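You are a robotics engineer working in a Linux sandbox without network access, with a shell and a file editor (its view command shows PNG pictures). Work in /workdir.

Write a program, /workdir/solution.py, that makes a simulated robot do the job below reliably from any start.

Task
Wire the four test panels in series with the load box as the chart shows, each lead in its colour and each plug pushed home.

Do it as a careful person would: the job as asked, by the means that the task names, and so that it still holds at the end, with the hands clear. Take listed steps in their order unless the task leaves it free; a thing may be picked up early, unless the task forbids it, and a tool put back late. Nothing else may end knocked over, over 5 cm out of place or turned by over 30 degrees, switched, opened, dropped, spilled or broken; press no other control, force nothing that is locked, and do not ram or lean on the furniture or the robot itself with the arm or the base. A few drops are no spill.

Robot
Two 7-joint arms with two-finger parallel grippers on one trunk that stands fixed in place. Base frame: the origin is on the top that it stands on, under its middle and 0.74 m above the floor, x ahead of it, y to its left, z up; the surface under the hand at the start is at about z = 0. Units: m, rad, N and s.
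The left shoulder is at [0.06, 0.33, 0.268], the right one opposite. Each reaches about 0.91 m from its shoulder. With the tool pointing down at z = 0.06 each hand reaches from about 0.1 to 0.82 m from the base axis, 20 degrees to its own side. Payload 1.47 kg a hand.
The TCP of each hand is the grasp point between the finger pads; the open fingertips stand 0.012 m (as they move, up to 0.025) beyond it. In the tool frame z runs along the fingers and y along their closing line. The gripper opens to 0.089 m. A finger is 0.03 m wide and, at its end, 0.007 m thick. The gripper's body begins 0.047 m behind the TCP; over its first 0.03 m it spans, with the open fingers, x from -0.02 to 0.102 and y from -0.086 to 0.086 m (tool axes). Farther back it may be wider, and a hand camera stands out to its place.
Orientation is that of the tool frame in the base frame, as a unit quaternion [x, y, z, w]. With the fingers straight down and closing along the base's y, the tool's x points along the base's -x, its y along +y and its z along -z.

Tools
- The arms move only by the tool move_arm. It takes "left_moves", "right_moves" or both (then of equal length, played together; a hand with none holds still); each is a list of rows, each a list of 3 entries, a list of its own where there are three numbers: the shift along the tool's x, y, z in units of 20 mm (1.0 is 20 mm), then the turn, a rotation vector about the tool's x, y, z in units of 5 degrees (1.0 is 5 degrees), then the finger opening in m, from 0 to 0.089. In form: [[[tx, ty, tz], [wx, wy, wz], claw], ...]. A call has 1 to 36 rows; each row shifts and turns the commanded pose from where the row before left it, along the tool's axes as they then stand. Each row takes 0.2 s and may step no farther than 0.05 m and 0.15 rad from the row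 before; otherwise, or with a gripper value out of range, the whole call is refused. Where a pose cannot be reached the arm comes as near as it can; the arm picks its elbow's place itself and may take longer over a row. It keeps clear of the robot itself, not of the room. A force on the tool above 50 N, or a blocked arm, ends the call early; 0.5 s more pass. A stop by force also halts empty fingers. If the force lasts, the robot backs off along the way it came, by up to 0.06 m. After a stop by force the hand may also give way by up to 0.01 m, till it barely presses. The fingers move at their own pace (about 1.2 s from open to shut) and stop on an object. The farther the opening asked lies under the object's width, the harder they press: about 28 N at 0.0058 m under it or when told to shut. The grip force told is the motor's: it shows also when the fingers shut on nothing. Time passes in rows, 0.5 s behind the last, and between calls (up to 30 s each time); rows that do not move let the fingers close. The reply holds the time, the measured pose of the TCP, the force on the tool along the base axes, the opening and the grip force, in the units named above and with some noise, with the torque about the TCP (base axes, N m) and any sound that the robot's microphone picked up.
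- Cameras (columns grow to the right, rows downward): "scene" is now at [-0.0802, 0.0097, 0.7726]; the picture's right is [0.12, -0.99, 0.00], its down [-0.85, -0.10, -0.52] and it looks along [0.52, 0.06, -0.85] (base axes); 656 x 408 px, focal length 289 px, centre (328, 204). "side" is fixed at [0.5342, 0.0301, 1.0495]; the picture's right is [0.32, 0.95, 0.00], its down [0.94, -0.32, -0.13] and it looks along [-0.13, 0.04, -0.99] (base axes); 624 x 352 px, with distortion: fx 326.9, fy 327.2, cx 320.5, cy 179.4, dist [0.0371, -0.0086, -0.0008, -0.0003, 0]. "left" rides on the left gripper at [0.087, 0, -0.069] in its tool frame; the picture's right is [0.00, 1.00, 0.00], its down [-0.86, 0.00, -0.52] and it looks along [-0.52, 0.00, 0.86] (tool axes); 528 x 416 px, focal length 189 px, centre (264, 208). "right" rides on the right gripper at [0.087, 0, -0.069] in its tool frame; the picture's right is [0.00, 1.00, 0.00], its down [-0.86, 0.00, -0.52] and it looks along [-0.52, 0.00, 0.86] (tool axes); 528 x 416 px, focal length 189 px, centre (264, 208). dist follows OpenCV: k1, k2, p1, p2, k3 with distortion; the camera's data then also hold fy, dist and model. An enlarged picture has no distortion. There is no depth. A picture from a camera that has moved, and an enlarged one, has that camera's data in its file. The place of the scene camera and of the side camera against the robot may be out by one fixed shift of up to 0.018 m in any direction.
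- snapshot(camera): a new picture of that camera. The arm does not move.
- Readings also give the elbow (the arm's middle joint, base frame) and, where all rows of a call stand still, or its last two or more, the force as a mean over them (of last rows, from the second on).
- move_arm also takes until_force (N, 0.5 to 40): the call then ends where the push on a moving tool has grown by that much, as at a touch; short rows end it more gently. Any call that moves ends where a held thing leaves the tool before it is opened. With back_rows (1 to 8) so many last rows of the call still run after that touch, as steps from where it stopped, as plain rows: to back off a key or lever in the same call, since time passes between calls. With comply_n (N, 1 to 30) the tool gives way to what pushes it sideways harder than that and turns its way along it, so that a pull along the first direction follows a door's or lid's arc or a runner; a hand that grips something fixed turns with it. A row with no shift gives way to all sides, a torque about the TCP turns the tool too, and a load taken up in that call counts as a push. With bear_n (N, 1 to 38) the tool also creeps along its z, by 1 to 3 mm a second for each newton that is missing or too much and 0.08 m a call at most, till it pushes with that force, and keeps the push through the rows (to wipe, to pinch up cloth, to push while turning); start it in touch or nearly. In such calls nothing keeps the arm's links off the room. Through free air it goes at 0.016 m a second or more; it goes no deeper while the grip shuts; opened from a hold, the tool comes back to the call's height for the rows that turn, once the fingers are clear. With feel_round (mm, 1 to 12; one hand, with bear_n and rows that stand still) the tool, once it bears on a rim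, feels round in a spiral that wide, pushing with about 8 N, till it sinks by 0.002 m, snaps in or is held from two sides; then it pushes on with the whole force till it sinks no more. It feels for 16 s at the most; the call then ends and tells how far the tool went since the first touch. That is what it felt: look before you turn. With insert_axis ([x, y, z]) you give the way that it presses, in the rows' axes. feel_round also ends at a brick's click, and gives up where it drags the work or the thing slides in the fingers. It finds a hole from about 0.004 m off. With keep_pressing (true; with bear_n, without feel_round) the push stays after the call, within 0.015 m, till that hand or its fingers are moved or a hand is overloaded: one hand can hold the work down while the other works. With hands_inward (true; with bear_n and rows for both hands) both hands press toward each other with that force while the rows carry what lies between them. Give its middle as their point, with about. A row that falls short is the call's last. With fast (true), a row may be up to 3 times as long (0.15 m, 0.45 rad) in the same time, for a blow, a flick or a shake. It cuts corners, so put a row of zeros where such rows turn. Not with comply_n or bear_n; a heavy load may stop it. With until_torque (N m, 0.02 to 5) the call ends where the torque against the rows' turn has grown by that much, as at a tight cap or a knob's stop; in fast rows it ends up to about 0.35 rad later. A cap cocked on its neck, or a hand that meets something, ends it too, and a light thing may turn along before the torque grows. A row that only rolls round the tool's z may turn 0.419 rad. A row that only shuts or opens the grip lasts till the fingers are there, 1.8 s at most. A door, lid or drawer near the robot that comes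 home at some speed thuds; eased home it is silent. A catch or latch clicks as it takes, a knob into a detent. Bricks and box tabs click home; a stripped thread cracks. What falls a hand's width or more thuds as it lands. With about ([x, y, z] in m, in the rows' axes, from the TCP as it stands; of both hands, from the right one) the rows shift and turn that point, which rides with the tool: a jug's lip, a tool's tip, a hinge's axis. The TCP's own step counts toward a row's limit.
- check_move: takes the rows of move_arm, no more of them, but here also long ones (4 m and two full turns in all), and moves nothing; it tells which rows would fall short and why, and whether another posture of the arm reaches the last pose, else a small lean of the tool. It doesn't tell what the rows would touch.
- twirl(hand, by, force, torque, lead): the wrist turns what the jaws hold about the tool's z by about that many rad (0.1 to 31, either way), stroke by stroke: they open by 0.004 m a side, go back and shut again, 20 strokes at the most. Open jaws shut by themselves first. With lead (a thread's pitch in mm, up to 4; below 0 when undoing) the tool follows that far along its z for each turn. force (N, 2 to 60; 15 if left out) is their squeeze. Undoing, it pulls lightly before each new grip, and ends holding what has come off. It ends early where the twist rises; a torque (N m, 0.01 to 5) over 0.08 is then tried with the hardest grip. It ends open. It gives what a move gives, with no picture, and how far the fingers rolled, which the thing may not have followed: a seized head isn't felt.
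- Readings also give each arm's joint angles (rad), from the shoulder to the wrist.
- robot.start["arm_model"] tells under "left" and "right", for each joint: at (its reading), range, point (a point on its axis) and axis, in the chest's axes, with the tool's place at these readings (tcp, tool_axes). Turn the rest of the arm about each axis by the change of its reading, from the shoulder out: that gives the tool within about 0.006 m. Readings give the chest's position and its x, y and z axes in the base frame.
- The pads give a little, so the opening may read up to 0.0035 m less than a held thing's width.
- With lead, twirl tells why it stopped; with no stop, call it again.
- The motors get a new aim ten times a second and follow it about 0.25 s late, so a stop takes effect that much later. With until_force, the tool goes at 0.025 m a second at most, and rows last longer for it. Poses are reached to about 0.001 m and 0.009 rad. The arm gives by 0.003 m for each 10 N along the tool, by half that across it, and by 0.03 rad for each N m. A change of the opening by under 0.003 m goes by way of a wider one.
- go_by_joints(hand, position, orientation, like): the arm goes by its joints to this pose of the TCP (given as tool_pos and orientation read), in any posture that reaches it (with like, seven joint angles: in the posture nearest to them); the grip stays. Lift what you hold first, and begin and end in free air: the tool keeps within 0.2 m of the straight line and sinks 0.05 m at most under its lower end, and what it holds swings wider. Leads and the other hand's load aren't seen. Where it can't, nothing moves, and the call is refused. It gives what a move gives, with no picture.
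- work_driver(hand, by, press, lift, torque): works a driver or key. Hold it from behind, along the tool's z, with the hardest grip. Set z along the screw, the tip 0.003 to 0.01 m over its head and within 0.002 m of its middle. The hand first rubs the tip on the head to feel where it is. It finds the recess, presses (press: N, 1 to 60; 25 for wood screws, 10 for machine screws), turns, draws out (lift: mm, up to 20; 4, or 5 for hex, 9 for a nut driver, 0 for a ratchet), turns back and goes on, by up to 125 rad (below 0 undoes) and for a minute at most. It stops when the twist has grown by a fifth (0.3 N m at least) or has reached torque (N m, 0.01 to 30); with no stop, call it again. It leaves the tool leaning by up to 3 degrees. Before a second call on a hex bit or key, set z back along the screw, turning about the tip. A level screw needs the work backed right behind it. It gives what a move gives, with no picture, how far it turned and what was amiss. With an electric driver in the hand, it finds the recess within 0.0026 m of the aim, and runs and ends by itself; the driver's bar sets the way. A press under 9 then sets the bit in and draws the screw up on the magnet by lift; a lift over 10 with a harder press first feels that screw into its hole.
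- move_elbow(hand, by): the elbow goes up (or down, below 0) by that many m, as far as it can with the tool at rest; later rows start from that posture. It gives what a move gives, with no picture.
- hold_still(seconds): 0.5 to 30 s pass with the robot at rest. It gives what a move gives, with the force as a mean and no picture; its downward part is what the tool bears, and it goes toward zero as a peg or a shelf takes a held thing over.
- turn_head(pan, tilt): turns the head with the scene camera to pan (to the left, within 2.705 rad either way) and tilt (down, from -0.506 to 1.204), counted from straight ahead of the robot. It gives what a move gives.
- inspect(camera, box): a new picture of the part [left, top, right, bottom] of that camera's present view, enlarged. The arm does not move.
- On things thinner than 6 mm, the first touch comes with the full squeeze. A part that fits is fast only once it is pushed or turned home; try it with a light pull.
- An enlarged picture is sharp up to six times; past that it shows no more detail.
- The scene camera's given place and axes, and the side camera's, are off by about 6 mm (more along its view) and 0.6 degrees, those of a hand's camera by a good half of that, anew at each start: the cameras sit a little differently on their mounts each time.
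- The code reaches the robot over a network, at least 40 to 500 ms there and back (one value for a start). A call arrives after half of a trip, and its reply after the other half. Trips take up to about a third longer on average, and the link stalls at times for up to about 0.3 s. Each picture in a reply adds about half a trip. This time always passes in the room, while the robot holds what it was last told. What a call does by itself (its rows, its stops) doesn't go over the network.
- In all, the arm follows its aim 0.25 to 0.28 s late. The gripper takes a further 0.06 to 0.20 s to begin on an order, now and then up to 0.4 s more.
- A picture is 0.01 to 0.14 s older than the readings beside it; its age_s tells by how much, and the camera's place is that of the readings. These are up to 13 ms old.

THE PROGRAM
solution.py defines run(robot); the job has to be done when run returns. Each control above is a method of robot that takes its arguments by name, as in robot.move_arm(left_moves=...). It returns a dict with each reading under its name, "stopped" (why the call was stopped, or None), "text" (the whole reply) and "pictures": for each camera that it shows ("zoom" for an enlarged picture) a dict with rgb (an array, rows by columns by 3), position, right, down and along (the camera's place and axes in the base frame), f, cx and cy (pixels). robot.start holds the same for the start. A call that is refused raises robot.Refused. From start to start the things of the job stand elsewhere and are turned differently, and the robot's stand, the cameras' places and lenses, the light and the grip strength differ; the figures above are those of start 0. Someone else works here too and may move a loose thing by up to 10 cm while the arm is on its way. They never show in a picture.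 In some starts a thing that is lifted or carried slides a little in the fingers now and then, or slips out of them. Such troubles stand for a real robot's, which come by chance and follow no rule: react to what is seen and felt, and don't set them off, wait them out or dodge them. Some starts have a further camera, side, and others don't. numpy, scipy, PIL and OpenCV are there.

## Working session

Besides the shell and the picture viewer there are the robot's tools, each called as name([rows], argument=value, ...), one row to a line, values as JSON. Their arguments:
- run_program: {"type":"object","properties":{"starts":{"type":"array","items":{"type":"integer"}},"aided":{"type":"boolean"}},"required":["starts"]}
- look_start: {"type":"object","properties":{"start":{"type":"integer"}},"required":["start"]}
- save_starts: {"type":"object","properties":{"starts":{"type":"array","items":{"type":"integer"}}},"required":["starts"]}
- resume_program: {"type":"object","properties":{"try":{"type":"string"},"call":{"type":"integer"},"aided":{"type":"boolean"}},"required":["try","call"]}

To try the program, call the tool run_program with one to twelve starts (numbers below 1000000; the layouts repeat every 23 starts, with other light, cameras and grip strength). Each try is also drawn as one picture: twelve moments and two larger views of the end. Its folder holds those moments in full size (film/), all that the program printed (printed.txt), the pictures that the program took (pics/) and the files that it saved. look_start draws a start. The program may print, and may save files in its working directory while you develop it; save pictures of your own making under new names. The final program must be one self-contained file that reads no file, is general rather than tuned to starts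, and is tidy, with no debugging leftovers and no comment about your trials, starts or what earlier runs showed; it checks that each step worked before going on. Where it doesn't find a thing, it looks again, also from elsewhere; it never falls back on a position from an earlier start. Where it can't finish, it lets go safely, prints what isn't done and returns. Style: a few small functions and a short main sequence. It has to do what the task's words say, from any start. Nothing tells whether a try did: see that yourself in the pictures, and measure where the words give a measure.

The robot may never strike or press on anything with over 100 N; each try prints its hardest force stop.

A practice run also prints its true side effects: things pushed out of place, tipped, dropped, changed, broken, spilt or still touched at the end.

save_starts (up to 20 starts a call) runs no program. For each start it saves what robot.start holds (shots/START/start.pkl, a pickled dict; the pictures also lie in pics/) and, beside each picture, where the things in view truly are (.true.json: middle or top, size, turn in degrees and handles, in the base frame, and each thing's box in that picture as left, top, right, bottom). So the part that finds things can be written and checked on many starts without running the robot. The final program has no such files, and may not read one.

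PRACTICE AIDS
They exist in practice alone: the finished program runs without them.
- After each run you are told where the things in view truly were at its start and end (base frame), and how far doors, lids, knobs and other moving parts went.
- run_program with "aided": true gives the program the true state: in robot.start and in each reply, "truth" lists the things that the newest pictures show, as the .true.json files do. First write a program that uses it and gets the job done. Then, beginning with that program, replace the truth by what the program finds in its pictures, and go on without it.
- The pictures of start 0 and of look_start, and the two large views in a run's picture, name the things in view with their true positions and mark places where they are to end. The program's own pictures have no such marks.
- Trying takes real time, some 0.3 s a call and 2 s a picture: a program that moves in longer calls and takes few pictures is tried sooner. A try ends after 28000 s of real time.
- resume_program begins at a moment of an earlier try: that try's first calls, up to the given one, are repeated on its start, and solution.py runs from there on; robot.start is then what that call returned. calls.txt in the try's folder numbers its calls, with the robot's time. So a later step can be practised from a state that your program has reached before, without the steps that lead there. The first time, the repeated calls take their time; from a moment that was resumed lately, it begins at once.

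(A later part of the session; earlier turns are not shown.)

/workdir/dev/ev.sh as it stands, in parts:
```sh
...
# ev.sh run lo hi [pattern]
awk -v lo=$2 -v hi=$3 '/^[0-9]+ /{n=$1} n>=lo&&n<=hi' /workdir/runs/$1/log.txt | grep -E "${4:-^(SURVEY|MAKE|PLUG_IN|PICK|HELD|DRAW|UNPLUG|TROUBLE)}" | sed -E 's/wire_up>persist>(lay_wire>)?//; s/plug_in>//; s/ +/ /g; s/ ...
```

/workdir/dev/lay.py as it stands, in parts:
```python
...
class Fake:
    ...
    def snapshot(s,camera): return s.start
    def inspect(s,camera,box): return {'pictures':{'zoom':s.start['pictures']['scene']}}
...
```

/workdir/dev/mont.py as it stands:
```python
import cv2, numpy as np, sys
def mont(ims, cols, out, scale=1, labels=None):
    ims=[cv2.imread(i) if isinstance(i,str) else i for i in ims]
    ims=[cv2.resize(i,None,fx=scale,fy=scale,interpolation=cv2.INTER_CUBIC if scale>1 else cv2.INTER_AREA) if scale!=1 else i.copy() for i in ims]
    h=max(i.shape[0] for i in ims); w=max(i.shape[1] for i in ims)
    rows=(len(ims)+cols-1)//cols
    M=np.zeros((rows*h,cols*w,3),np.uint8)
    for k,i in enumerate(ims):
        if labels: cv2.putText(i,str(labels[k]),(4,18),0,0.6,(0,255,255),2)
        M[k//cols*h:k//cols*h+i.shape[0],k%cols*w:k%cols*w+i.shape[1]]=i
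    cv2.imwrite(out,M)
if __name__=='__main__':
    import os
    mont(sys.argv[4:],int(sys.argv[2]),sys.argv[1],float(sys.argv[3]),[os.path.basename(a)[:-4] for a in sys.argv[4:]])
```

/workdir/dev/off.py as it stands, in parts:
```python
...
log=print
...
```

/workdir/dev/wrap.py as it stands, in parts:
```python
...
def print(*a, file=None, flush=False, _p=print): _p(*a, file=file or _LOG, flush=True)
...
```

View /workdir/tmp/a.png

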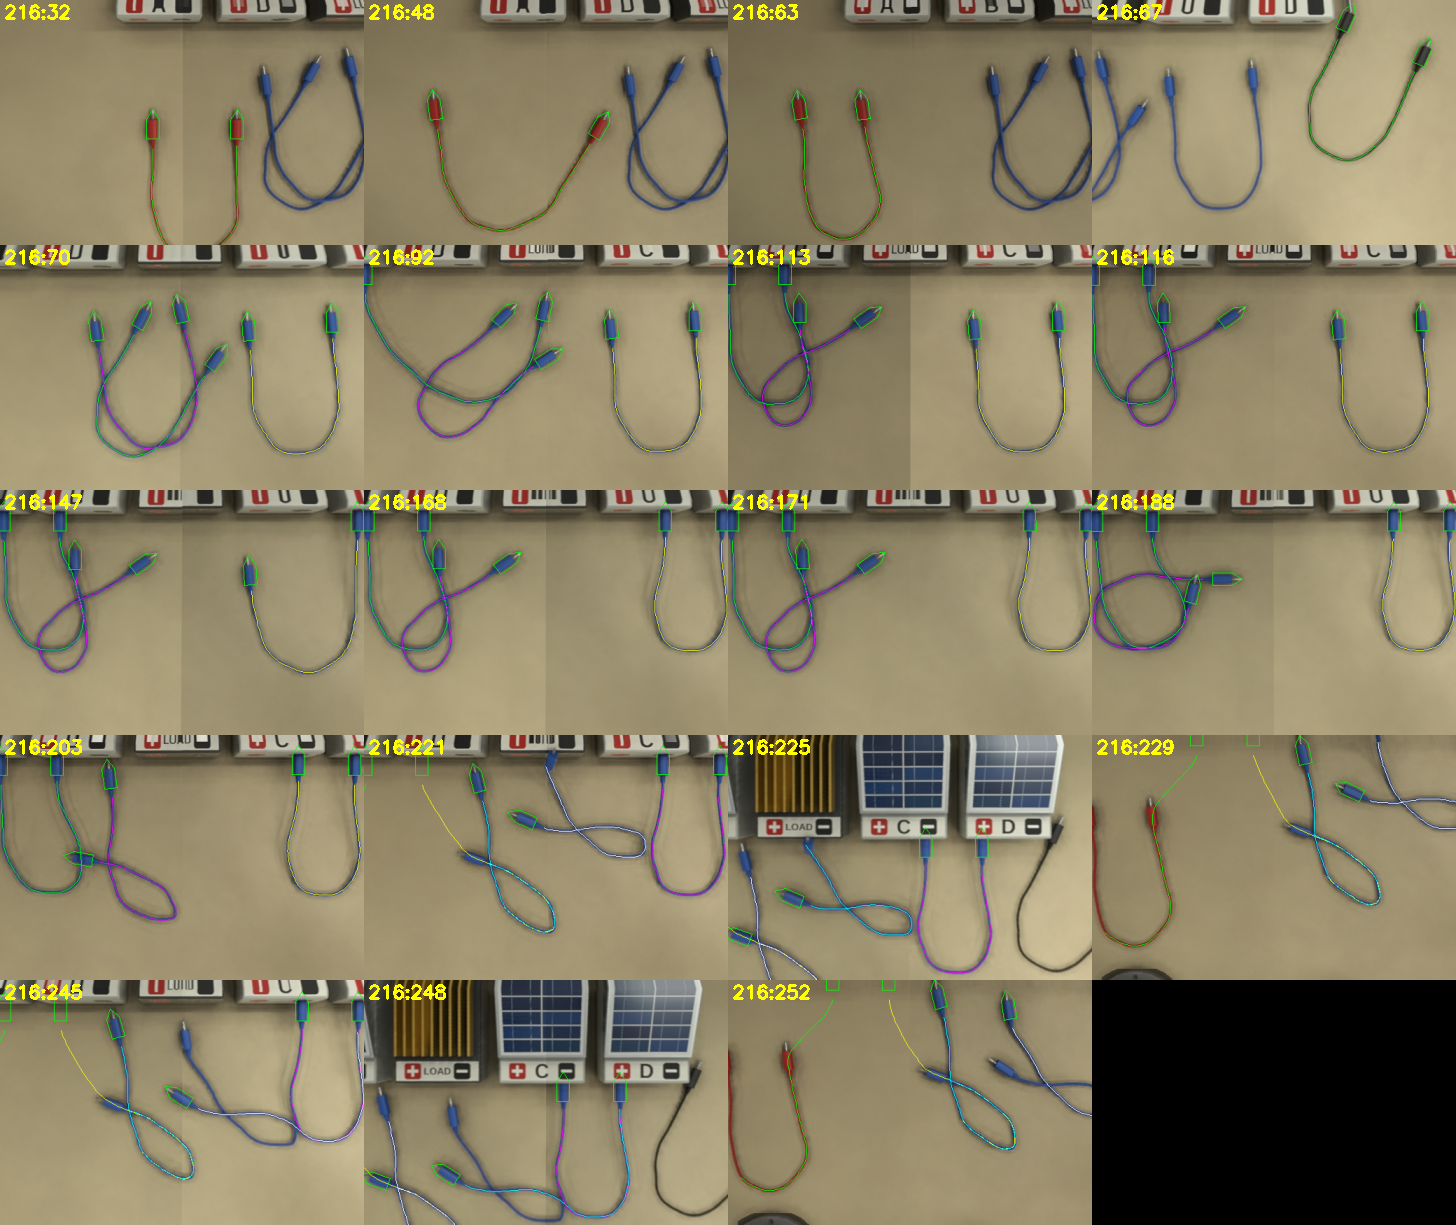

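```bash
cd /workdir && cp solution.py tmp/final_026.py && cp -r src tmp/src_026 && sed -n '205,222p' runs/026_start216/calls.txt | cut -c1-200; cat dev/wrap.py | head -80; cat > solution.py <<'E'
import cv2, numpy as np
def run(robot):
    print(robot.start["text"])
    r=robot.snapshot(camera="left"); cv2.imwrite("h1.png", r["pictures"]["left"]["rgb"][...,::-1])
    r=robot.inspect(camera="left", box=[184,250,344,376]); cv2.imwrite("h2.png", r["pictures"]["zoom"]["rgb"][...,::-1])
    r=robot.snapshot(camera="scene"); p=r["pictures"]["scene"]; cv2.imwrite("h3.png", p["rgb"][...,::-1])
    r=robot.snapshot(camera="right"); p=r["pictures"]["right"]; cv2.imwrite("h4.png", p["rgb"][...,::-1])
    for cam,n in (("right",5),("scene",6)):
        p=robot.snapshot(camera=cam)["pictures"][cam]
        d=np.array(robot.start["left_tool_pos"])-np.array(p["position"])
        u=p["cx"]+p["f"]*(d@p["right"])/(d@p["along"]); v=p["cy"]+p["f"]*(d@p["down"])/(d@p["along"])
        print(cam,u,v)
        try:
            r=robot.inspect(camera=cam, box=[int(u-45),int(v-35),int(u+45),int(v+35)]); cv2.imwrite(f"h{n}.png", r["pictures"]["zoom"]["rgb"][...,::-1])
        except Exception as e: print(e)
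E
```

```text
205 496.2 s inspect
206 498.9 s move_arm
207 499.9 s move_arm
208 504.0 s move_arm
209 505.5 s move_arm
210 510.4 s move_arm
211 511.8 s move_arm
212 515.1 s move_arm
213 516.4 s move_arm
214 519.5 s move_arm
215 521.5 s move_arm
216 522.4 s move_arm
217 523.6 s go_by_joints
218 525.1 s go_by_joints
219 527.6 s go_by_joints
220 527.9 s inspect
221 528.3 s inspect
222 537.4 s go_by_joints


# ---- development wrapper (not part of the final program)
import pickle as _pk, time as _tm, traceback as _tb
def print(*a, file=None, flush=False, _p=print): _p(*a, file=file or _LOG, flush=True)
_LOG = open('log.txt', 'w')
def log(*a):
    with np.printoptions(precision=4, suppress=True, linewidth=250):
        print(*a, file=_LOG, flush=True)
BUDGET = 750
class _Budget(BaseException): pass
class _Spy:
    def __init__(s, r):
        s._r = r; s.start = r.start; s.Refused = r.Refused; s.n = 0; s.last = r.start; s.truth = r.start.get('truth'); s.t0 = _tm.time()
    def __getattr__(s, name):
        f = getattr(s._r, name)
        def g(**kw):
            s.n += 1
            if s.n == BUDGET: raise _Budget()
            who = '>'.join(x.name for x in _tb.extract_stack()[:-1] if x.name not in ('send', 'take_picture', '<listcomp>'))
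            who = who.split('run>')[-1]
            try: r = f(**kw)
            except Exception as e:
                log(s.n, who, name, 'REFUSED', e); raise
            if r.get('truth'): s.truth = r['truth']
            if name in ('snapshot', 'inspect'):
                P = dict(list(r['pictures'].values())[0]); rgb = P.pop('rgb')
                P.update(png=cv2.imencode('.png', rgb)[1], who=who, kw=kw, truth=r.get('truth'), read={k: v for k, v in s.last.items() if k.startswith(('left', 'right'))})
                _pk.dump(P, open(f'c{s.n:04d}.pkl', 'wb')); log(s.n, who, name, kw)
            elif name == 'check_move': log(s.n, who, r['text'][-300:].replace('\n', '|'))
            else:
                s.last = r
                h = kw.get('hand') or ('left' if 'left_moves' in kw else 'right')
                extra = [l[:90] for l in r['text'].split('\n') if not l.startswith(('t:', 'left_', 'right_', 'chest', 'head', 'left joints', 'right joints', 'truth'))]
                A = Rotation.from_quat(r[h + '_orientation']).as_matrix()
                log(s.n, who, h[0].upper(), f"t={r['t']}", r[h + '_tool_pos'], f"yaw {np.degrees(np.arctan2(A[1,0],A[0,0])):.1f} F", r[h + '_force'], 'w', r[h + '_width'], 'ey', r[h + '_elbow'][1], {k: v for k, v in kw.items() if k in ('until_force', 'bear_n', 'feel_round')} or '', extra or '')
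            return r
        return g
_run = run
def run(robot):
    global SPY
    SPY = _Spy(robot)
    try: _run(SPY)
    except _Budget: log('TROUBLE BUDGET')
    except Exception: log('TROUBLE CRASH', _tb.format_exc()); raise
    finally: log('real', round(_tm.time() - SPY.t0), 'cpu', round(_tm.process_time()))
def _draw(T, plugs):
    im = np.ascontiguousarray(T.rgb.astype('u1')[..., ::-1]); im[T.off_table > 0] //= 2
    px = lambda p: np.round((p[..., :2] - T.corner)[..., ::-1] / T.CELL).astype(np.int32)
    cols = [(0, 255, 0), (0, 255, 255), (255, 0, 255), (255, 255, 0), (255, 255, 255), (0, 128, 255)]; done = []; k = 0
    for p in plugs:
        cv2.polylines(im, [px(p.point(np.array([-.014, .014, .028, .014, -.014]), np.array([.009, .009, 0, -.009, -.009])))], True, (0, 255, 0))
        if p.cable is not None and p not in done:
            cv2.polylines(im, [px(p.cable)], False, cols[k % 6]); k += 1; done.append(p.mate)
    return im[::-1, ::-1]
def _tp(): return [(t['name'][:-5], np.array(t['centre']), t['yaw'] + 90, t.get('tilt')) for t in SPY.truth or [] if 'plug' in t['name']]
def _nm(p): return 'x' if p is None else p.socket if p.socket is not None else '%.2f' % p.score
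def log_survey(T, plugs, loose):
    cv2.imwrite(f's{SPY.n:04d}.png', _draw(T, plugs))
    log('SURVEY', SPY.n, ' '.join(f"[{_nm(p)}-{_nm(p.mate)} c{p.cost:.0f} L{len(p.cable)*4} m{p.certainty:.0f}]" for p in plugs if p.mate is None or plugs.index(p) < plugs.index(p.mate)), 'extra', [round(float(p.score), 2) for p in loose if p not in plugs])
def log_pick(T, p, landing):
    cv2.imwrite(f'k{SPY.n:04d}.png', _draw(T, [p])); e = ''
    if _tp():
        t = min(_tp(), key=lambda t: np.linalg.norm(t[1] - p.place)); d = (p.point(0.002) - t[1]) * 1000
        e = f"err along {d @ heading(p.yaw):.1f} left {d @ heading(p.yaw + np.pi / 2):.1f} yaw {np.degrees(wrap(p.yaw - np.radians(t[2]))):.0f} tilt {t[3]} z {t[1][2]}"
    log('PICK', SPY.n, 'score %.2f' % p.score, landing and (float(landing.ahead), float(landing.left), round(float(landing.draw_back), 3)), e)
def log_held(arm, pin, pitch=0.0, note=''):
    e = ''
    if _tp():
        t = min(_tp(), key=lambda t: np.linalg.norm(t[1] - arm.position)); a = np.radians(t[3] - 90); e = ('true tip', (arm.axes.T @ (t[1] - arm.position + 0.026 * np.array([np.cos(a), 0, np.sin(a)])) * 1000).round(1), 'pitch', t[3] - 90)
    log('HELD', SPY.n, 'pin', (pin * 1000).round(1), 'pitch %.1f' % np.degrees(pitch), note, *e)
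def log_home(row, socket, body, end):
    e = ''
    if _tp():
        t = min(_tp(), key=lambda t: np.linalg.norm(t[1] - row.sockets[socket])); e = (t[0], ((t[1] - row.sockets[socket]) * 1000).round(1), t[3])
    log('HOME', SPY.n, socket, 'body %.3f out %.1f' % (body, end * 1000), *e)
def log_end(b):
    if b.row is None: return
    f = View(take_picture(SPY, 'scene'))
    P = take_picture(SPY, 'scene', box_around(f, np.array([b.row.point(0.25, 0.36), b.row.point(0.25, -0.36), b.row.point(-0.05, 0, 0.06)])))
```

resume_program(try="026_start216", call=215)

```text
start 216: the program ran to its end; ended at 525 s after 8 calls; force stops 0; side effects: sw blue1 lead is still touched; picture: runs/027_start216/film.png
truly, at the start (base frame, m): red lead middle [0.201, 0.22, 0.003]; red plug middle [0.316, 0.28, 0.007], turned -90.0 degrees; red plug middle [0.317, 0.16, 0.007], turned -90.0 degrees; blue lead middle [0.28, 0.036, 0.005]; blue plug middle [0.38, 0.118, 0.007], turned -82.0 degrees; blue plug middle [0.406, -0.003, 0.007], turned -77.0 degrees; blue lead middle [0.268, 0.057, 0.003]; blue plug middle [0.397, 0.052, 0.007], turned -118.0 degrees; blue plug middle [0.339, -0.054, 0.007], turned -124.0 degrees; blue lead middle [0.271, -0.17, 0.003]; blue plug middle [0.381, -0.1, 0.007], turned -84.0 degrees; blue plug middle [0.392, -0.219, 0.007], turned -84.0 degrees; black lead middle [0.341, -0.36, 0.003]; black plug middle [0.472, -0.353, 0.007], turned -114.0 degrees; black plug middle [0.423, -0.463, 0.007], turned -114.0 degrees
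truly, at the end (base frame, m): red lead middle [0.229, 0.339, 0.003]; red plug middle [0.345, 0.396, 0.007], turned -82.0 degrees; red plug middle [0.346, 0.307, 0.007], turned -82.0 degrees; blue lead middle [0.367, 0.139, 0.085]; blue plug middle [0.455, 0.237, 0.035], turned -85.0 degrees; blue plug middle [0.453, 0.158, 0.038], turned -67.0 degrees; blue lead middle [0.29, 0.04, 0.004]; blue plug middle [0.434, 0.091, 0.007], turned -76.0 degrees; blue plug middle [0.324, 0.097, 0.007], turned -20.0 degrees; blue lead middle [0.341, -0.208, 0.016]; blue plug middle [0.456, -0.166, 0.034], turned -90.0 degrees; blue plug middle [0.456, -0.243, 0.034], turned -90.0 degrees; black lead middle [0.341, -0.36, 0.003]; black plug middle [0.472, -0.353, 0.007], turned -114.0 degrees; black plug middle [0.423, -0.463, 0.007], turned -114.0 degrees
t: 521.5
left_tool_pos: [0.3239, 0.0987, 0.1423]
left_orientation: [0.835, 0.55, 0.008, -0.014]
left_force: [19.0, 17.0, -16.5]
left_moment: [0.63, -0.2, 0.43]
left_width: 0.0257
left_gripper_force: 1.0
left_joint angles: [0.621, -0.262, 0.11, 2.573, 0.009, 0.852, 1.885]
left_elbow: [0.0341, 0.3376, 0.5644]
right_tool_pos: [0.3404, -0.3297, 0.5]
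right_orientation: [1.0, 0.001, 0.0, 0.0]
right_force: [0.4, 0.6, 0.0]
right_moment: [0.0, 0.0, 0.01]
right_width: 0.0247
right_gripper_force: 0.1
right_joint angles: [0.007, -0.478, -0.003, 1.686, -0.002, 1.934, 0.002]
right_elbow: [-0.03, -0.3325, 0.5505]
left joints allow a turn about the tool's z of: [5.76, -1.222]
chest position: [0.0, -0.0, 0.2681]
chest axes: [[1.0, 0.0, -0.0002], [0.0, 1.0, -0.0001], [0.0002, 0.0001, 1.0]]
head pan, tilt: [-0.002, 0.749]
right 70.38427137574936 148.79740412670054
scene 287.24213765222675 293.8317618939252
```

```bash
cd /workdir && cp tmp/final_026.py solution.py && python3 -c "
import sys,cv2; sys.path.insert(0,'dev')
from mont import mont
I=[cv2.resize(cv2.imread(f'runs/027_start216/h{n}.png'),(660,520)) for n in (1,2,5,6)]
mont(I,2,'tmp/a.png',1.0,['1','2','5','6'])"
```

```text
(no output)
```

View /workdir/tmp/a.png

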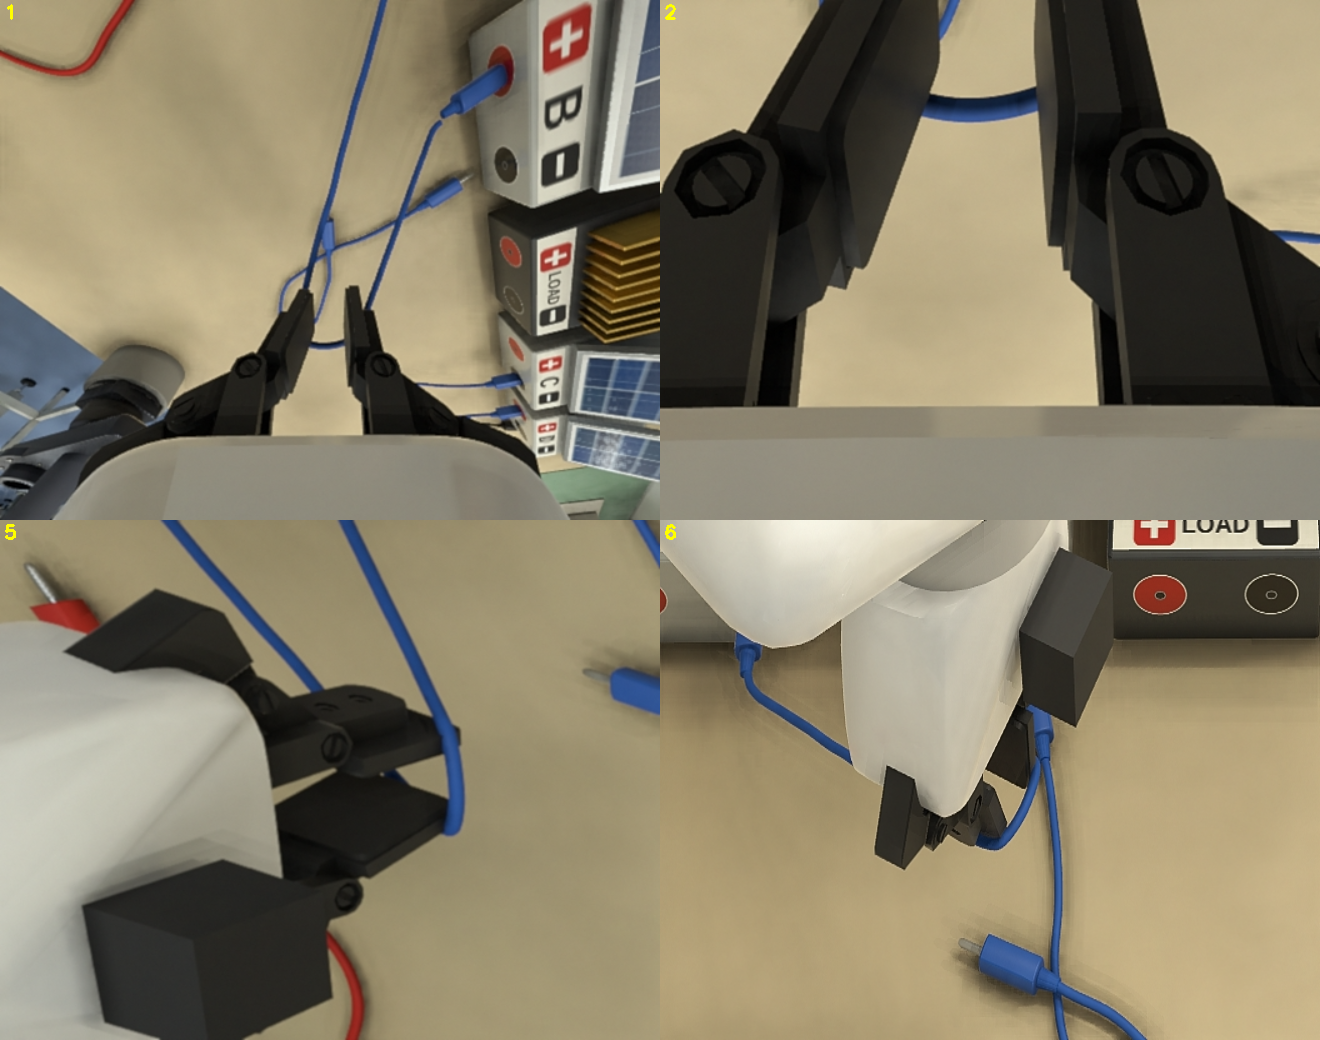

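```bash
cd /workdir && for r in runs/0{16,17,18,19,20,21,23,25,26}_start*; do [ -f $r/log.txt ] && grep -B4 "^Trying again: a lead got caught" $r/log.txt | grep -v "^--" | grep -v Trying | sed -E 's/wire_up>persist>(lay_wire>|check_wire>)*//; s/><genexpr>//; s/ +/ /g; s/\[.stops so far[^]]*N.,?//; s/plug_in>//' | cut -c1-150 | sed "s|^|${r#runs/} |"; done | head -80
```

```text
016_start124 167 pick>grip_plug>set_claw>rest R t=394.5 [0.3965, 0.1477, 0.03] yaw 6.0 F [-0.2, 1.4, -0.1] w 0.0134 ey -0.1516 
016_start124 168 pick>grip_plug>move R t=397.6 [0.3443, 0.1411, 0.0319] yaw 5.8 F [0.9, -1.0, 1.2] w 0.0134 ey -0.1637 {'until_force': 6} 
016_start124 169 carry>move R t=402.8 [0.3465, 0.0977, 0.082] yaw 5.2 F [1.7, 1.1, -0.9] w 0.0134 ey -0.2091 {'until_force': 5} ['stopped in row 6 (right hand): th
016_start124 170 carry>move R t=404.1 [0.3456, 0.1102, 0.0813] yaw 5.0 F [0.3, 0.1, 0.0] w 0.0134 ey -0.2001 
017_start153 299 pick>grip_plug>set_claw>rest R t=601.5 [0.3071, -0.1603, 0.0301] yaw 18.4 F [-0.3, -0.5, 0.0] w 0.0139 ey -0.3169 
017_start153 300 pick>grip_plug>move R t=602.9 [0.3022, -0.1618, 0.0321] yaw 17.9 F [3.0, -0.6, 0.9] w 0.0142 ey -0.3177 {'until_force': 6} ['stopped in row 4 (rig
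017_start153 301 carry>move R t=608.8 [0.3298, -0.0956, 0.0794] yaw 7.8 F [2.9, -3.6, -1.0] w 0.0142 ey -0.3116 {'until_force': 5} ['stopped in row 8 (right hand):
017_start153 302 carry>move R t=610.0 [0.3206, -0.114, 0.0804] yaw 8.0 F [0.5, 0.3, -0.5] w 0.0142 ey -0.3208 
020_start129 232 pick>grip_plug>set_claw>rest R t=460.3 [0.3948, -0.1567, 0.027] yaw -20.0 F [0.2, 0.5, 0.0] w 0.0135 ey -0.2896 
020_start129 233 pick>grip_plug>move R t=462.1 [0.3721, -0.1478, 0.0285] yaw -19.9 F [0.1, 0.4, -0.8] w 0.0135 ey -0.2916 {'until_force': 6} 
020_start129 234 carry>move R t=465.3 [0.3724, -0.1455, 0.0815] yaw -18.8 F [0.5, -1.2, -1.6] w 0.0135 ey -0.318 {'until_force': 5} ['stopped in row 4 (right hand)
020_start129 235 carry>move R t=466.1 [0.3716, -0.1463, 0.0819] yaw -18.9 F [0.9, -1.8, -1.6] w 0.0135 ey -0.3171 
021_start140 217 draw_out>grip_cable>move L t=516.1 [0.2313, 0.4833, 0.0265] yaw -5.6 F [0.3, 0.4, 0.3] w 0.016 ey 0.3031 {'until_force': 4} 
021_start140 218 draw_out>grip_cable>set_claw>rest L t=517.7 [0.2313, 0.4833, 0.0265] yaw -5.6 F [0.7, -0.1, 0.5] w 0.0031 ey 0.3031 
021_start140 219 draw_out>put_aside>carry>move L t=526.6 [0.2209, 0.3688, 0.0786] yaw -5.6 F [0.7, 0.9, -0.5] w 0.0031 ey 0.4988 {'until_force': 5} ['the left fore
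021_start140 220 draw_out>put_aside>carry>move L t=528.3 [0.2236, 0.4024, 0.0794] yaw -5.5 F [-0.7, 0.1, 0.1] w 0.0031 ey 0.4844 ['the left forearm leant on someth
021_start145 216 draw_out>grip_cable>move R t=558.3 [0.305, -0.2181, 0.0263] yaw -68.1 F [-0.2, -0.4, 0.0] w 0.0158 ey -0.3323 {'until_force': 4} 
021_start145 217 draw_out>grip_cable>set_claw>rest R t=559.9 [0.305, -0.2181, 0.0264] yaw -68.1 F [0.3, -0.2, -0.5] w 0.0034 ey -0.3323 
021_start145 218 draw_out>put_aside>carry>move R t=565.0 [0.3116, -0.1933, 0.0822] yaw -50.1 F [2.9, -2.7, -0.6] w 0.0034 ey -0.3582 {'until_force': 5} ['stopped i
021_start145 219 draw_out>put_aside>carry>move R t=566.0 [0.3089, -0.2, 0.0831] yaw -50.2 F [0.9, -1.7, -0.1] w 0.0034 ey -0.3595 
021_start145 240 draw_out>grip_cable>move R t=623.2 [0.3682, -0.1609, 0.0261] yaw -57.4 F [-0.6, 0.4, -0.6] w 0.0163 ey -0.2967 {'until_force': 4} 
021_start145 241 draw_out>grip_cable>set_claw>rest R t=624.9 [0.3682, -0.1609, 0.0262] yaw -57.4 F [-0.2, -0.7, 0.1] w 0.0028 ey -0.2967 
021_start145 242 draw_out>put_aside>carry>move R t=629.0 [0.3695, -0.1633, 0.0803] yaw -57.2 F [2.1, -1.3, -2.0] w 0.0028 ey -0.3221 {'until_force': 5} ['stopped i
021_start145 243 draw_out>put_aside>carry>move R t=630.1 [0.3691, -0.1629, 0.081] yaw -57.7 F [4.1, -2.4, -3.0] w 0.0028 ey -0.3212 
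021_start145 262 draw_out>grip_cable>move R t=685.0 [0.3073, -0.1694, 0.0255] yaw 79.3 F [0.0, 0.4, -0.6] w 0.0158 ey -0.3159 {'until_force': 4} 
021_start145 263 draw_out>grip_cable>set_claw>rest R t=686.9 [0.3074, -0.1694, 0.0256] yaw 79.3 F [0.7, -0.2, 0.1] w 0.0029 ey -0.3168 
021_start145 264 draw_out>put_aside>carry>move R t=691.6 [0.3098, -0.1527, 0.0821] yaw 79.3 F [2.4, -2.6, -1.2] w 0.0029 ey -0.3459 {'until_force': 5} ['stopped in
021_start145 265 draw_out>put_aside>carry>move R t=692.7 [0.308, -0.1572, 0.0831] yaw 79.5 F [2.3, -1.3, -1.4] w 0.0029 ey -0.349 
023_start176 281 pick>grip_plug>set_claw>rest R t=588.6 [0.3017, -0.1617, 0.0309] yaw 19.3 F [0.6, -0.3, -0.7] w 0.0128 ey -0.3209 
023_start176 282 pick>grip_plug>move R t=589.5 [0.3019, -0.1616, 0.031] yaw 19.3 F [0.4, 0.3, -0.6] w 0.0128 ey -0.3212 {'until_force': 6} ['stopped in row 2 (righ
023_start176 283 carry>move R t=594.5 [0.32, -0.1141, 0.0809] yaw 12.2 F [-0.1, 0.0, -1.0] w 0.0139 ey -0.3235 {'until_force': 5} ['stopped in row 8 (right hand): 
023_start176 284 carry>move R t=595.7 [0.3147, -0.1302, 0.0815] yaw 12.2 F [-0.2, -0.8, -0.7] w 0.0137 ey -0.3311 
025_start193 161 pick>grip_plug>set_claw>rest R t=375.1 [0.397, 0.1456, 0.0296] yaw 4.9 F [-0.6, 1.1, -0.2] w 0.0131 ey -0.1536 
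025_start193 162 pick>grip_plug>move R t=378.0 [0.3444, 0.1405, 0.032] yaw 5.3 F [0.1, 0.0, 2.2] w 0.0131 ey -0.1646 {'until_force': 6} 
025_start193 163 carry>move R t=382.8 [0.347, 0.0964, 0.0813] yaw 4.4 F [0.8, 1.4, -0.3] w 0.0126 ey -0.2094 {'until_force': 5} ['stopped in row 7 (right hand): th
025_start193 164 carry>move R t=384.2 [0.3451, 0.1106, 0.0817] yaw 4.4 F [0.0, -0.1, 0.9] w 0.0126 ey -0.2006 
025_start193 176 draw_out>grip_cable>move L t=416.4 [0.291, 0.1355, 0.0269] yaw -60.5 F [-0.8, 0.9, 0.0] w 0.016 ey 0.31 {'until_force': 4} 
025_start193 177 draw_out>grip_cable>set_claw>rest L t=417.6 [0.2911, 0.1355, 0.0272] yaw -60.5 F [0.5, -0.2, 0.1] w 0.0036 ey 0.3112 
025_start193 178 draw_out>put_aside>carry>move L t=422.9 [0.2957, 0.1008, 0.0817] yaw -43.7 F [3.6, 2.2, -1.5] w 0.0036 ey 0.3299 {'until_force': 5} ['stopped in r
025_start193 179 draw_out>put_aside>carry>move L t=424.2 [0.2932, 0.1119, 0.0813] yaw -43.9 F [2.1, 0.9, -0.2] w 0.0036 ey 0.3318 
025_start194 223 draw_out>grip_cable>move L t=561.2 [0.329, 0.2439, 0.0254] yaw 41.3 F [0.6, -1.3, -0.4] w 0.016 ey 0.3244 {'until_force': 4} 
025_start194 224 draw_out>grip_cable>set_claw>rest L t=562.7 [0.3291, 0.2439, 0.0252] yaw 41.3 F [1.8, -0.1, 0.7] w 0.0025 ey 0.3229 
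025_start194 225 draw_out>put_aside>carry>move L t=565.3 [0.33, 0.2431, 0.0441] yaw 41.3 F [2.7, -0.6, -1.7] w 0.0025 ey 0.3302 {'until_force': 5} ['stopped in row
025_start194 226 draw_out>put_aside>carry>move L t=566.6 [0.3293, 0.243, 0.0441] yaw 41.3 F [4.9, -0.1, -2.3] w 0.0025 ey 0.3302 
025_start199 301 pick>grip_plug>set_claw>rest R t=645.9 [0.2998, -0.1637, 0.03] yaw 24.5 F [-0.2, -0.7, 1.0] w 0.0128 ey -0.3218 
025_start199 302 pick>grip_plug>move R t=647.1 [0.2966, -0.1646, 0.0307] yaw 24.6 F [0.7, 0.2, 0.3] w 0.0132 ey -0.323 {'until_force': 6} ['stopped in row 3 (right
025_start199 303 carry>move R t=648.3 [0.2966, -0.1652, 0.0348] yaw 24.5 F [1.4, -12.8, 1.5] w 0.0138 ey -0.3225 {'until_force': 5} ['stopped in row 1 (right hand)
025_start199 304 carry>move R t=649.1 [0.2965, -0.1651, 0.0349] yaw 24.6 F [0.6, -0.1, -0.1] w 0.0276 ey -0.3278 (the reading']
026_start216 178 pick>grip_plug>set_claw>rest R t=417.8 [0.3959, 0.1477, 0.0322] yaw 4.0 F [0.5, 1.9, 0.7] w 0.0127 ey -0.1558 
026_start216 179 pick>grip_plug>move R t=420.6 [0.3503, 0.1455, 0.0319] yaw 3.9 F [3.6, -0.9, 4.1] w 0.0127 ey -0.1619 {'until_force': 6} 
026_start216 180 carry>move R t=425.4 [0.3511, 0.1061, 0.0812] yaw 3.6 F [0.3, 0.8, -0.8] w 0.0127 ey -0.1997 {'until_force': 5} ['stopped in row 7 (right hand): t
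026_start216 181 carry>move R t=426.7 [0.3479, 0.1197, 0.0814] yaw 3.6 F [-1.0, 0.3, 0.4] w 0.0127 ey -0.1936 
026_start216 208 pick>grip_plug>move L t=504.0 [0.323, 0.1265, 0.0307] yaw 79.3 F [2.9, 3.1, 2.2] w 0.0261 ey 0.2938 {'until_force': 5} 
026_start216 209 pick>grip_plug>set_claw>rest L t=505.5 [0.3211, 0.1253, 0.0301] yaw 78.7 F [-0.5, -0.2, 0.4] w 0.0142 ey 0.2938 
026_start216 210 carry>move L t=510.4 [0.3283, 0.0841, 0.0806] yaw 65.0 F [1.9, 3.2, -1.8] w 0.014 ey 0.3116 {'until_force': 5} ['stopped in row 6 (left hand): the
026_start216 211 carry>move L t=511.8 [0.3251, 0.0978, 0.0822] yaw 65.0 F [0.3, -0.4, -0.8] w 0.014 ey 0.3152 
026_start216 471 draw_out>grip_cable>move L t=1165.3 [0.3191, 0.0274, 0.0285] yaw 61.3 F [-1.0, 0.1, 0.2] w 0.0161 ey 0.2548 {'until_force': 4}  'stopped in row 15
026_start216 472 draw_out>grip_cable>set_claw>rest L t=1166.8 [0.3191, 0.0273, 0.0285] yaw 61.3 F [-0.8, 0.2, -0.4] w 0.0027 ey 0.2548 ]
026_start216 473 draw_out>put_aside>carry>move L t=1173.5 [0.3165, 0.0958, 0.083] yaw 61.5 F [1.6, -2.6, -0.4] w 0.0027 ey 0.3241 {'until_force': 5}  'stopped in r
026_start216 474 draw_out>put_aside>carry>move L t=1175.3 [0.3166, 0.0734, 0.0823] yaw 61.4 F [-0.3, -0.2, 0.4] w 0.0027 ey 0.3115 ]
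026_start216 518 draw_out>grip_cable>move L t=1297.5 [0.297, 0.0104, 0.0262] yaw -78.9 F [0.0, 0.5, 0.3] w 0.0159 ey 0.25 {'until_force': 4} ]
026_start216 519 draw_out>grip_cable>set_claw>rest L t=1298.7 [0.297, 0.0105, 0.0261] yaw -78.9 F [0.3, -0.1, 0.2] w 0.0029 ey 0.25 ]
026_start216 520 draw_out>put_aside>carry>move L t=1303.4 [0.2995, 0.0258, 0.0836] yaw -78.8 F [3.3, -2.6, -0.5] w 0.0035 ey 0.2943 {'until_force': 5}  'stopped in
026_start216 521 draw_out>put_aside>carry>move L t=1304.8 [0.2969, 0.0218, 0.0817] yaw -78.8 F [2.2, -1.3, -1.4] w 0.0035 ey 0.289 ]
026_start216 562 draw_out>grip_cable>move L t=1416.7 [0.2963, 0.0041, 0.0258] yaw -80.3 F [0.2, -0.3, 0.1] w 0.0162 ey 0.2444 {'until_force': 4} ]
026_start216 563 draw_out>grip_cable>set_claw>rest L t=1418.2 [0.2965, 0.0036, 0.0261] yaw -80.3 F [1.9, -0.3, 0.4] w 0.0026 ey 0.2444 ]
026_start216 564 draw_out>put_aside>carry>move L t=1422.9 [0.2983, 0.0143, 0.0846] yaw -80.2 F [3.3, -2.3, -1.2] w 0.0026 ey 0.2873 {'until_force': 5}  'stopped in
026_start216 565 draw_out>put_aside>carry>move L t=1424.2 [0.2977, 0.0125, 0.0844] yaw -80.3 F [2.4, -1.7, -1.0] w 0.0026 ey 0.2881 ]
026_start216 692 draw_out>grip_cable>move R t=1712.7 [0.3818, -0.0915, 0.0252] yaw -34.6 F [0.2, -0.5, 0.3] w 0.0166 ey -0.2673 {'until_force': 4}  'stopped in row
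026_start216 693 draw_out>grip_cable>set_claw>rest R t=1715.0 [0.3814, -0.0925, 0.0255] yaw -34.6 F [1.8, 1.1, 0.2] w 0.0026 ey -0.2698 ]
026_start216 694 draw_out>put_aside>carry>move R t=1717.6 [0.382, -0.0944, 0.0436] yaw -34.6 F [4.5, -0.8, -2.6] w 0.0026 ey -0.2801 {'until_force': 5}  'stopped i
026_start216 695 draw_out>put_aside>carry>move R t=1719.0 [0.3814, -0.093, 0.0427] yaw -34.6 F [4.7, 0.0, -2.3] w 0.0026 ey -0.2759 ]
```

```bash
cd /workdir && cat dev/off.py; cat tmp/q.py | head -50; grep -h SURVEY runs/026_start216/log.txt | sed -n 12,30p; echo; grep -h "let_go" runs/02[0-6]_start*/log.txt | grep -c "stopped in"; python3 - <<'E'
import glob,re,numpy as np
F=[]
for f in glob.glob('/workdir/runs/02[0-6]_start*/log.txt'):
    for l in open(f):
        if 'let_go>move' in l or 'rise>move' in l:
            v=np.array(eval(re.search(r'F (\[.*?\])',l).group(1))); F.append((np.linalg.norm(v),f.split('/')[-2],l.split()[0],v, 'stopped in' in l))
F.sort(key=lambda x:-x[0]); print(len(F))
for x in F[:16]: print(x)
E
```

```text
import sys,glob,pickle,os; sys.path.insert(0,'/workdir/dev')
from mont import mont
for _f in sorted(glob.glob('/workdir/src/p*.py')): exec(compile(open(_f).read(),_f,'exec'))
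np.set_printoptions(precision=4,suppress=True,linewidth=200)
log=print
def ld(p):
    P=pickle.load(open(p,'rb')); P['rgb']=cv2.imdecode(P['png'],1); P['n']=int(os.path.basename(p)[1:5]); return P
def pics(run): return [ld(p) for p in sorted(glob.glob(f'/workdir/runs/{run}/c*.pkl'))]
def pic(run,n): return ld(f'/workdir/runs/{run}/c{n:04d}.pkl')
def bgr(P): return np.ascontiguousarray(P['rgb'][...,::-1])
def tplugs(P): return [(t['name'][:-5],np.array(t['centre']),t['yaw']+90,t['tilt']) for t in P['truth'] or [] if 'plug' in t['name']]
def draw(T,plugs):
    im=np.ascontiguousarray(T.rgb.astype('u1')[...,::-1])
    px=lambda p: np.round((p[...,:2]-T.corner)[...,::-1]/T.CELL).astype(np.int32)
    cols=[(0,255,0),(0,255,255),(255,0,255),(255,255,0),(255,255,255),(0,128,255)]; done=[];k=0
    for p in plugs:
        cv2.polylines(im,[px(p.point(np.array([-.014,.014,.028,.014,-.014]),np.array([.009,.009,0,-.009,-.009])))],True,(0,255,0))
        if p.cable is not None and p not in done:
            cv2.polylines(im,[px(p.cable)],False,cols[k%6]); k+=1; done.append(p.mate)
    return im[::-1,::-1]
def err(p,P):
    c=[(np.linalg.norm((t[1]-p.point(0.002))[:2]),t) for t in tplugs(P) if t[0]==p.colour]
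    if not c: return 'none'
    d,t=min(c,key=lambda a:a[0]); return f"{d*1000:.1f}mm/{np.degrees(wrap(p.yaw-np.radians(t[2]))):.0f}d"
import ast
def setup(run):
    l=[l for l in open(f'/workdir/runs/{run}/log.txt') if 'MOUNT' in l][-1]; m=ast.literal_eval(l.split('MOUNT')[1])
    d=np.array(l.split('[')[1].split(']')[0].split(),float).reshape(3,5).T
    return Row(d),dict(left=np.array(m[0]),right=np.array(m[1]))
def smap(r,n):
    row,M=setup(r); a,b=pic(r,n-1),pic(r,n)
    v=View(dict(a,rgb=np.hstack([a['rgb'],b['rgb']])),M[a['kw']['camera']]); return row,TableMap(v,row,v.origin-0.13*row.inward,np.array([.22,.48]))
exec(open('/workdir/dev/off.py').read())
import re
class FR: start={}; Refused=Exception
def bench(r):
    row,M=setup(r); b=Bench.__new__(Bench); b.row=row; b.filled={}; b.arms=[Arm(FR,'left'),Arm(FR,'right')]; b.arm=b.arms[0]
    for a in b.arms: a.mount=M[a.name]; a.wall_y=row.middle[1]+WALL_FROM_MIDDLE
    return b
def close(r,n,col,pl,yaw):
    b=bench(r); P=pic(r,n); arm=[a for a in b.arms if a.name==P['kw']['camera']][0]
    plug=Plug(col,np.array([*pl,0.0065]),np.radians(yaw))
    T=TableMap(View(P,arm.mount),b.row,plug.place,np.array([.12,.12]))
    near=[o for o in find_plugs(T,col,[],least=.85) if plug.covers(o.place,.025,.009)][0]
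    near.cable=trace_cable(T,near,[])[None][1]
    return b,arm,T,near,P
if sys.argv[0].endswith('q.py'):
    I=[];N=[]
    for r,n,col,pl,yaw in [('021_start140',42,'blue',(.2771,.217),0),('021_start140',78,'blue',(.2767,.218),-16),('021_start140',208,'red',(.3096,.3317),-20),('021_start140',340,'red',(.3092,.3289),8)]:
        b,arm,T,near,P=close(r,n,col,pl,yaw)
        cl=T.clutter(near,near.cable[:25]); g=near.point(-GRIP_BEHIND)
        print(n,arm.name,arm.reaches(g,near.yaw),b.room_for_hand(T,g,near.yaw),b.landing(T,near,arm),arm.wall_y,np.linalg.norm((g-arm.shoulder)[:2]))
        im=np.ascontiguousarray(T.rgb.astype('u1')[...,::-1]); I.append(im[::-1,::-1].copy()); im[cl]=(0,255,255); I.append(im[::-1,::-1]); N+=[str(n)]*2
    mont(I,4,'/workdir/tmp/a.png',1.6,N)
SURVEY 188 [1-2 c5 L388 m39] [8-7 c8 L380 m35] [1.35-1.19 c7 L384 m21] extra []
SURVEY 203 [1-2 c5 L388 m40] [8-7 c6 L384 m38] [1.40-1.34 c9 L384 m19] extra []
SURVEY 221 [1-x c119 L376 m6] [2-x c96 L380 m6] [8-7 c6 L384 m38] [1.39-x c10 L384 m10] [1.38-x c10 L384 m10] extra [1.35, 1.04]
SURVEY 225 [1-x c128 L372 m6] [2-x c99 L384 m6] [8-7 c12 L372 m32] [1.40-x c10 L384 m12] [1.36-x c13 L384 m10] extra [1.34, 1.13, 1.12]
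SURVEY 229 [1-x c124 L376 m6] [2-x c94 L384 m6] [8-7 c7 L388 m37] [1.40-x c10 L384 m10] [1.36-x c10 L376 m10] extra [1.33]
SURVEY 245 [1-x c120 L376 m6] [2-x c97 L384 m6] [8-7 c7 L384 m15] [1.40-x c11 L384 m13] [1.36-x c7 L384 m13] extra [1.34, 1.31]
SURVEY 248 [1-x c127 L372 m6] [2-x c98 L384 m6] [8-7 c13 L372 m14] [1.39-x c11 L384 m12] [1.36-x c13 L384 m10] extra [1.34, 1.32, 1.02]
SURVEY 252 [1-x c124 L376 m6] [2-x c96 L384 m6] [8-7 c7 L388 m16] [1.39-x c10 L384 m16] [1.36-x c7 L384 m16] extra [1.35, 1.33]
SURVEY 274 [1-x c119 L376 m6] [2-x c82 L384 m6] [8-7 c6 L384 m38] [3-1.39 c10 L384 m18] extra [1.36, 1.34]
SURVEY 278 [1-x c127 L372 m6] [2-x c91 L384 m6] [8-7 c13 L372 m15] [3-x c13 L384 m14] [1.39-x c12 L384 m15] extra [1.37, 1.34, 1.12]
SURVEY 282 [1-x c123 L376 m6] [2-x c75 L384 m6] [8-7 c6 L388 m37] [3-1.40 c11 L384 m18] extra [1.37, 1.36]
SURVEY 304 [1-x c119 L376 m6] [2-x c197 L376 m6] [8-7 c6 L384 m38] [3-6 c6 L388 m38] extra [1.38, 1.33]
SURVEY 308 [1-x c127 L372 m6] [2-x c193 L372 m6] [8-7 c14 L376 m31] [3-6 c8 L380 m35] extra [1.38, 1.36, 1.07]
SURVEY 312 [1-x c124 L376 m6] [2-x c214 L376 m6] [8-7 c6 L388 m37] [3-6 c7 L392 m37] extra [1.37, 1.35]
SURVEY 315 [1.43-1.42 c5 L380 m24] extra []
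SURVEY 336 [4-1.42 c3 L388 m29] extra []
SURVEY 357 [4-0 c4 L392 m41] extra []
SURVEY 361 [1.29-1.29 c7 L388 m22] extra []
SURVEY 375 [1.36-1.28 c6 L384 m22] extra []

1
1617
(np.float64(33.69169037017882), '026_start216', '216', array([ 20.6,  19.1, -18.6]), False)
(np.float64(30.01099798407244), '026_start216', '215', array([ 19.3,  16.4, -16.1]), False)
(np.float64(5.60357029044876), '026_start216', '214', array([ 3.6,  3.8, -2. ]), False)
(np.float64(3.525620512760839), '021_start152', '215', array([-1.7, -1.5, -2.7]), False)
(np.float64(3.4146742157927745), '025_start198', '243', array([-1. , -2.5, -2.1]), False)
(np.float64(2.3043437243605824), '023_start162', '207', array([ 1.1,  1.1, -1.7]), False)
(np.float64(2.046948949045872), '020_start131', '106', array([-1.5, -0.5, -1.3]), False)
(np.float64(1.9849433241279208), '023_start168', '120', array([0. , 1.5, 1.3]), False)
(np.float64(1.9646882704388502), '026_start196', '323', array([-0.7,  1.6, -0.9]), False)
(np.float64(1.9519221295943137), '025_start197', '191', array([-1.6,  0.2, -1.1]), False)
(np.float64(1.9519221295943137), '026_start216', '353', array([-0.2,  1.1, -1.6]), False)
(np.float64(1.8920887928424501), '021_start148', '244', array([ 0.5, -0.3, -1.8]), False)
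(np.float64(1.8547236990991407), '021_start149', '354', array([-1. , -1. , -1.2]), False)
(np.float64(1.8466185312619388), '025_start189', '213', array([-0.7,  0.6,  1.6]), False)
(np.float64(1.805547008526779), '021_start160', '219', array([1.3, 0.6, 1.1]), False)
(np.float64(1.8055470085267786), '023_start169', '230', array([-1.7, -0.6,  0.1]), False)
```

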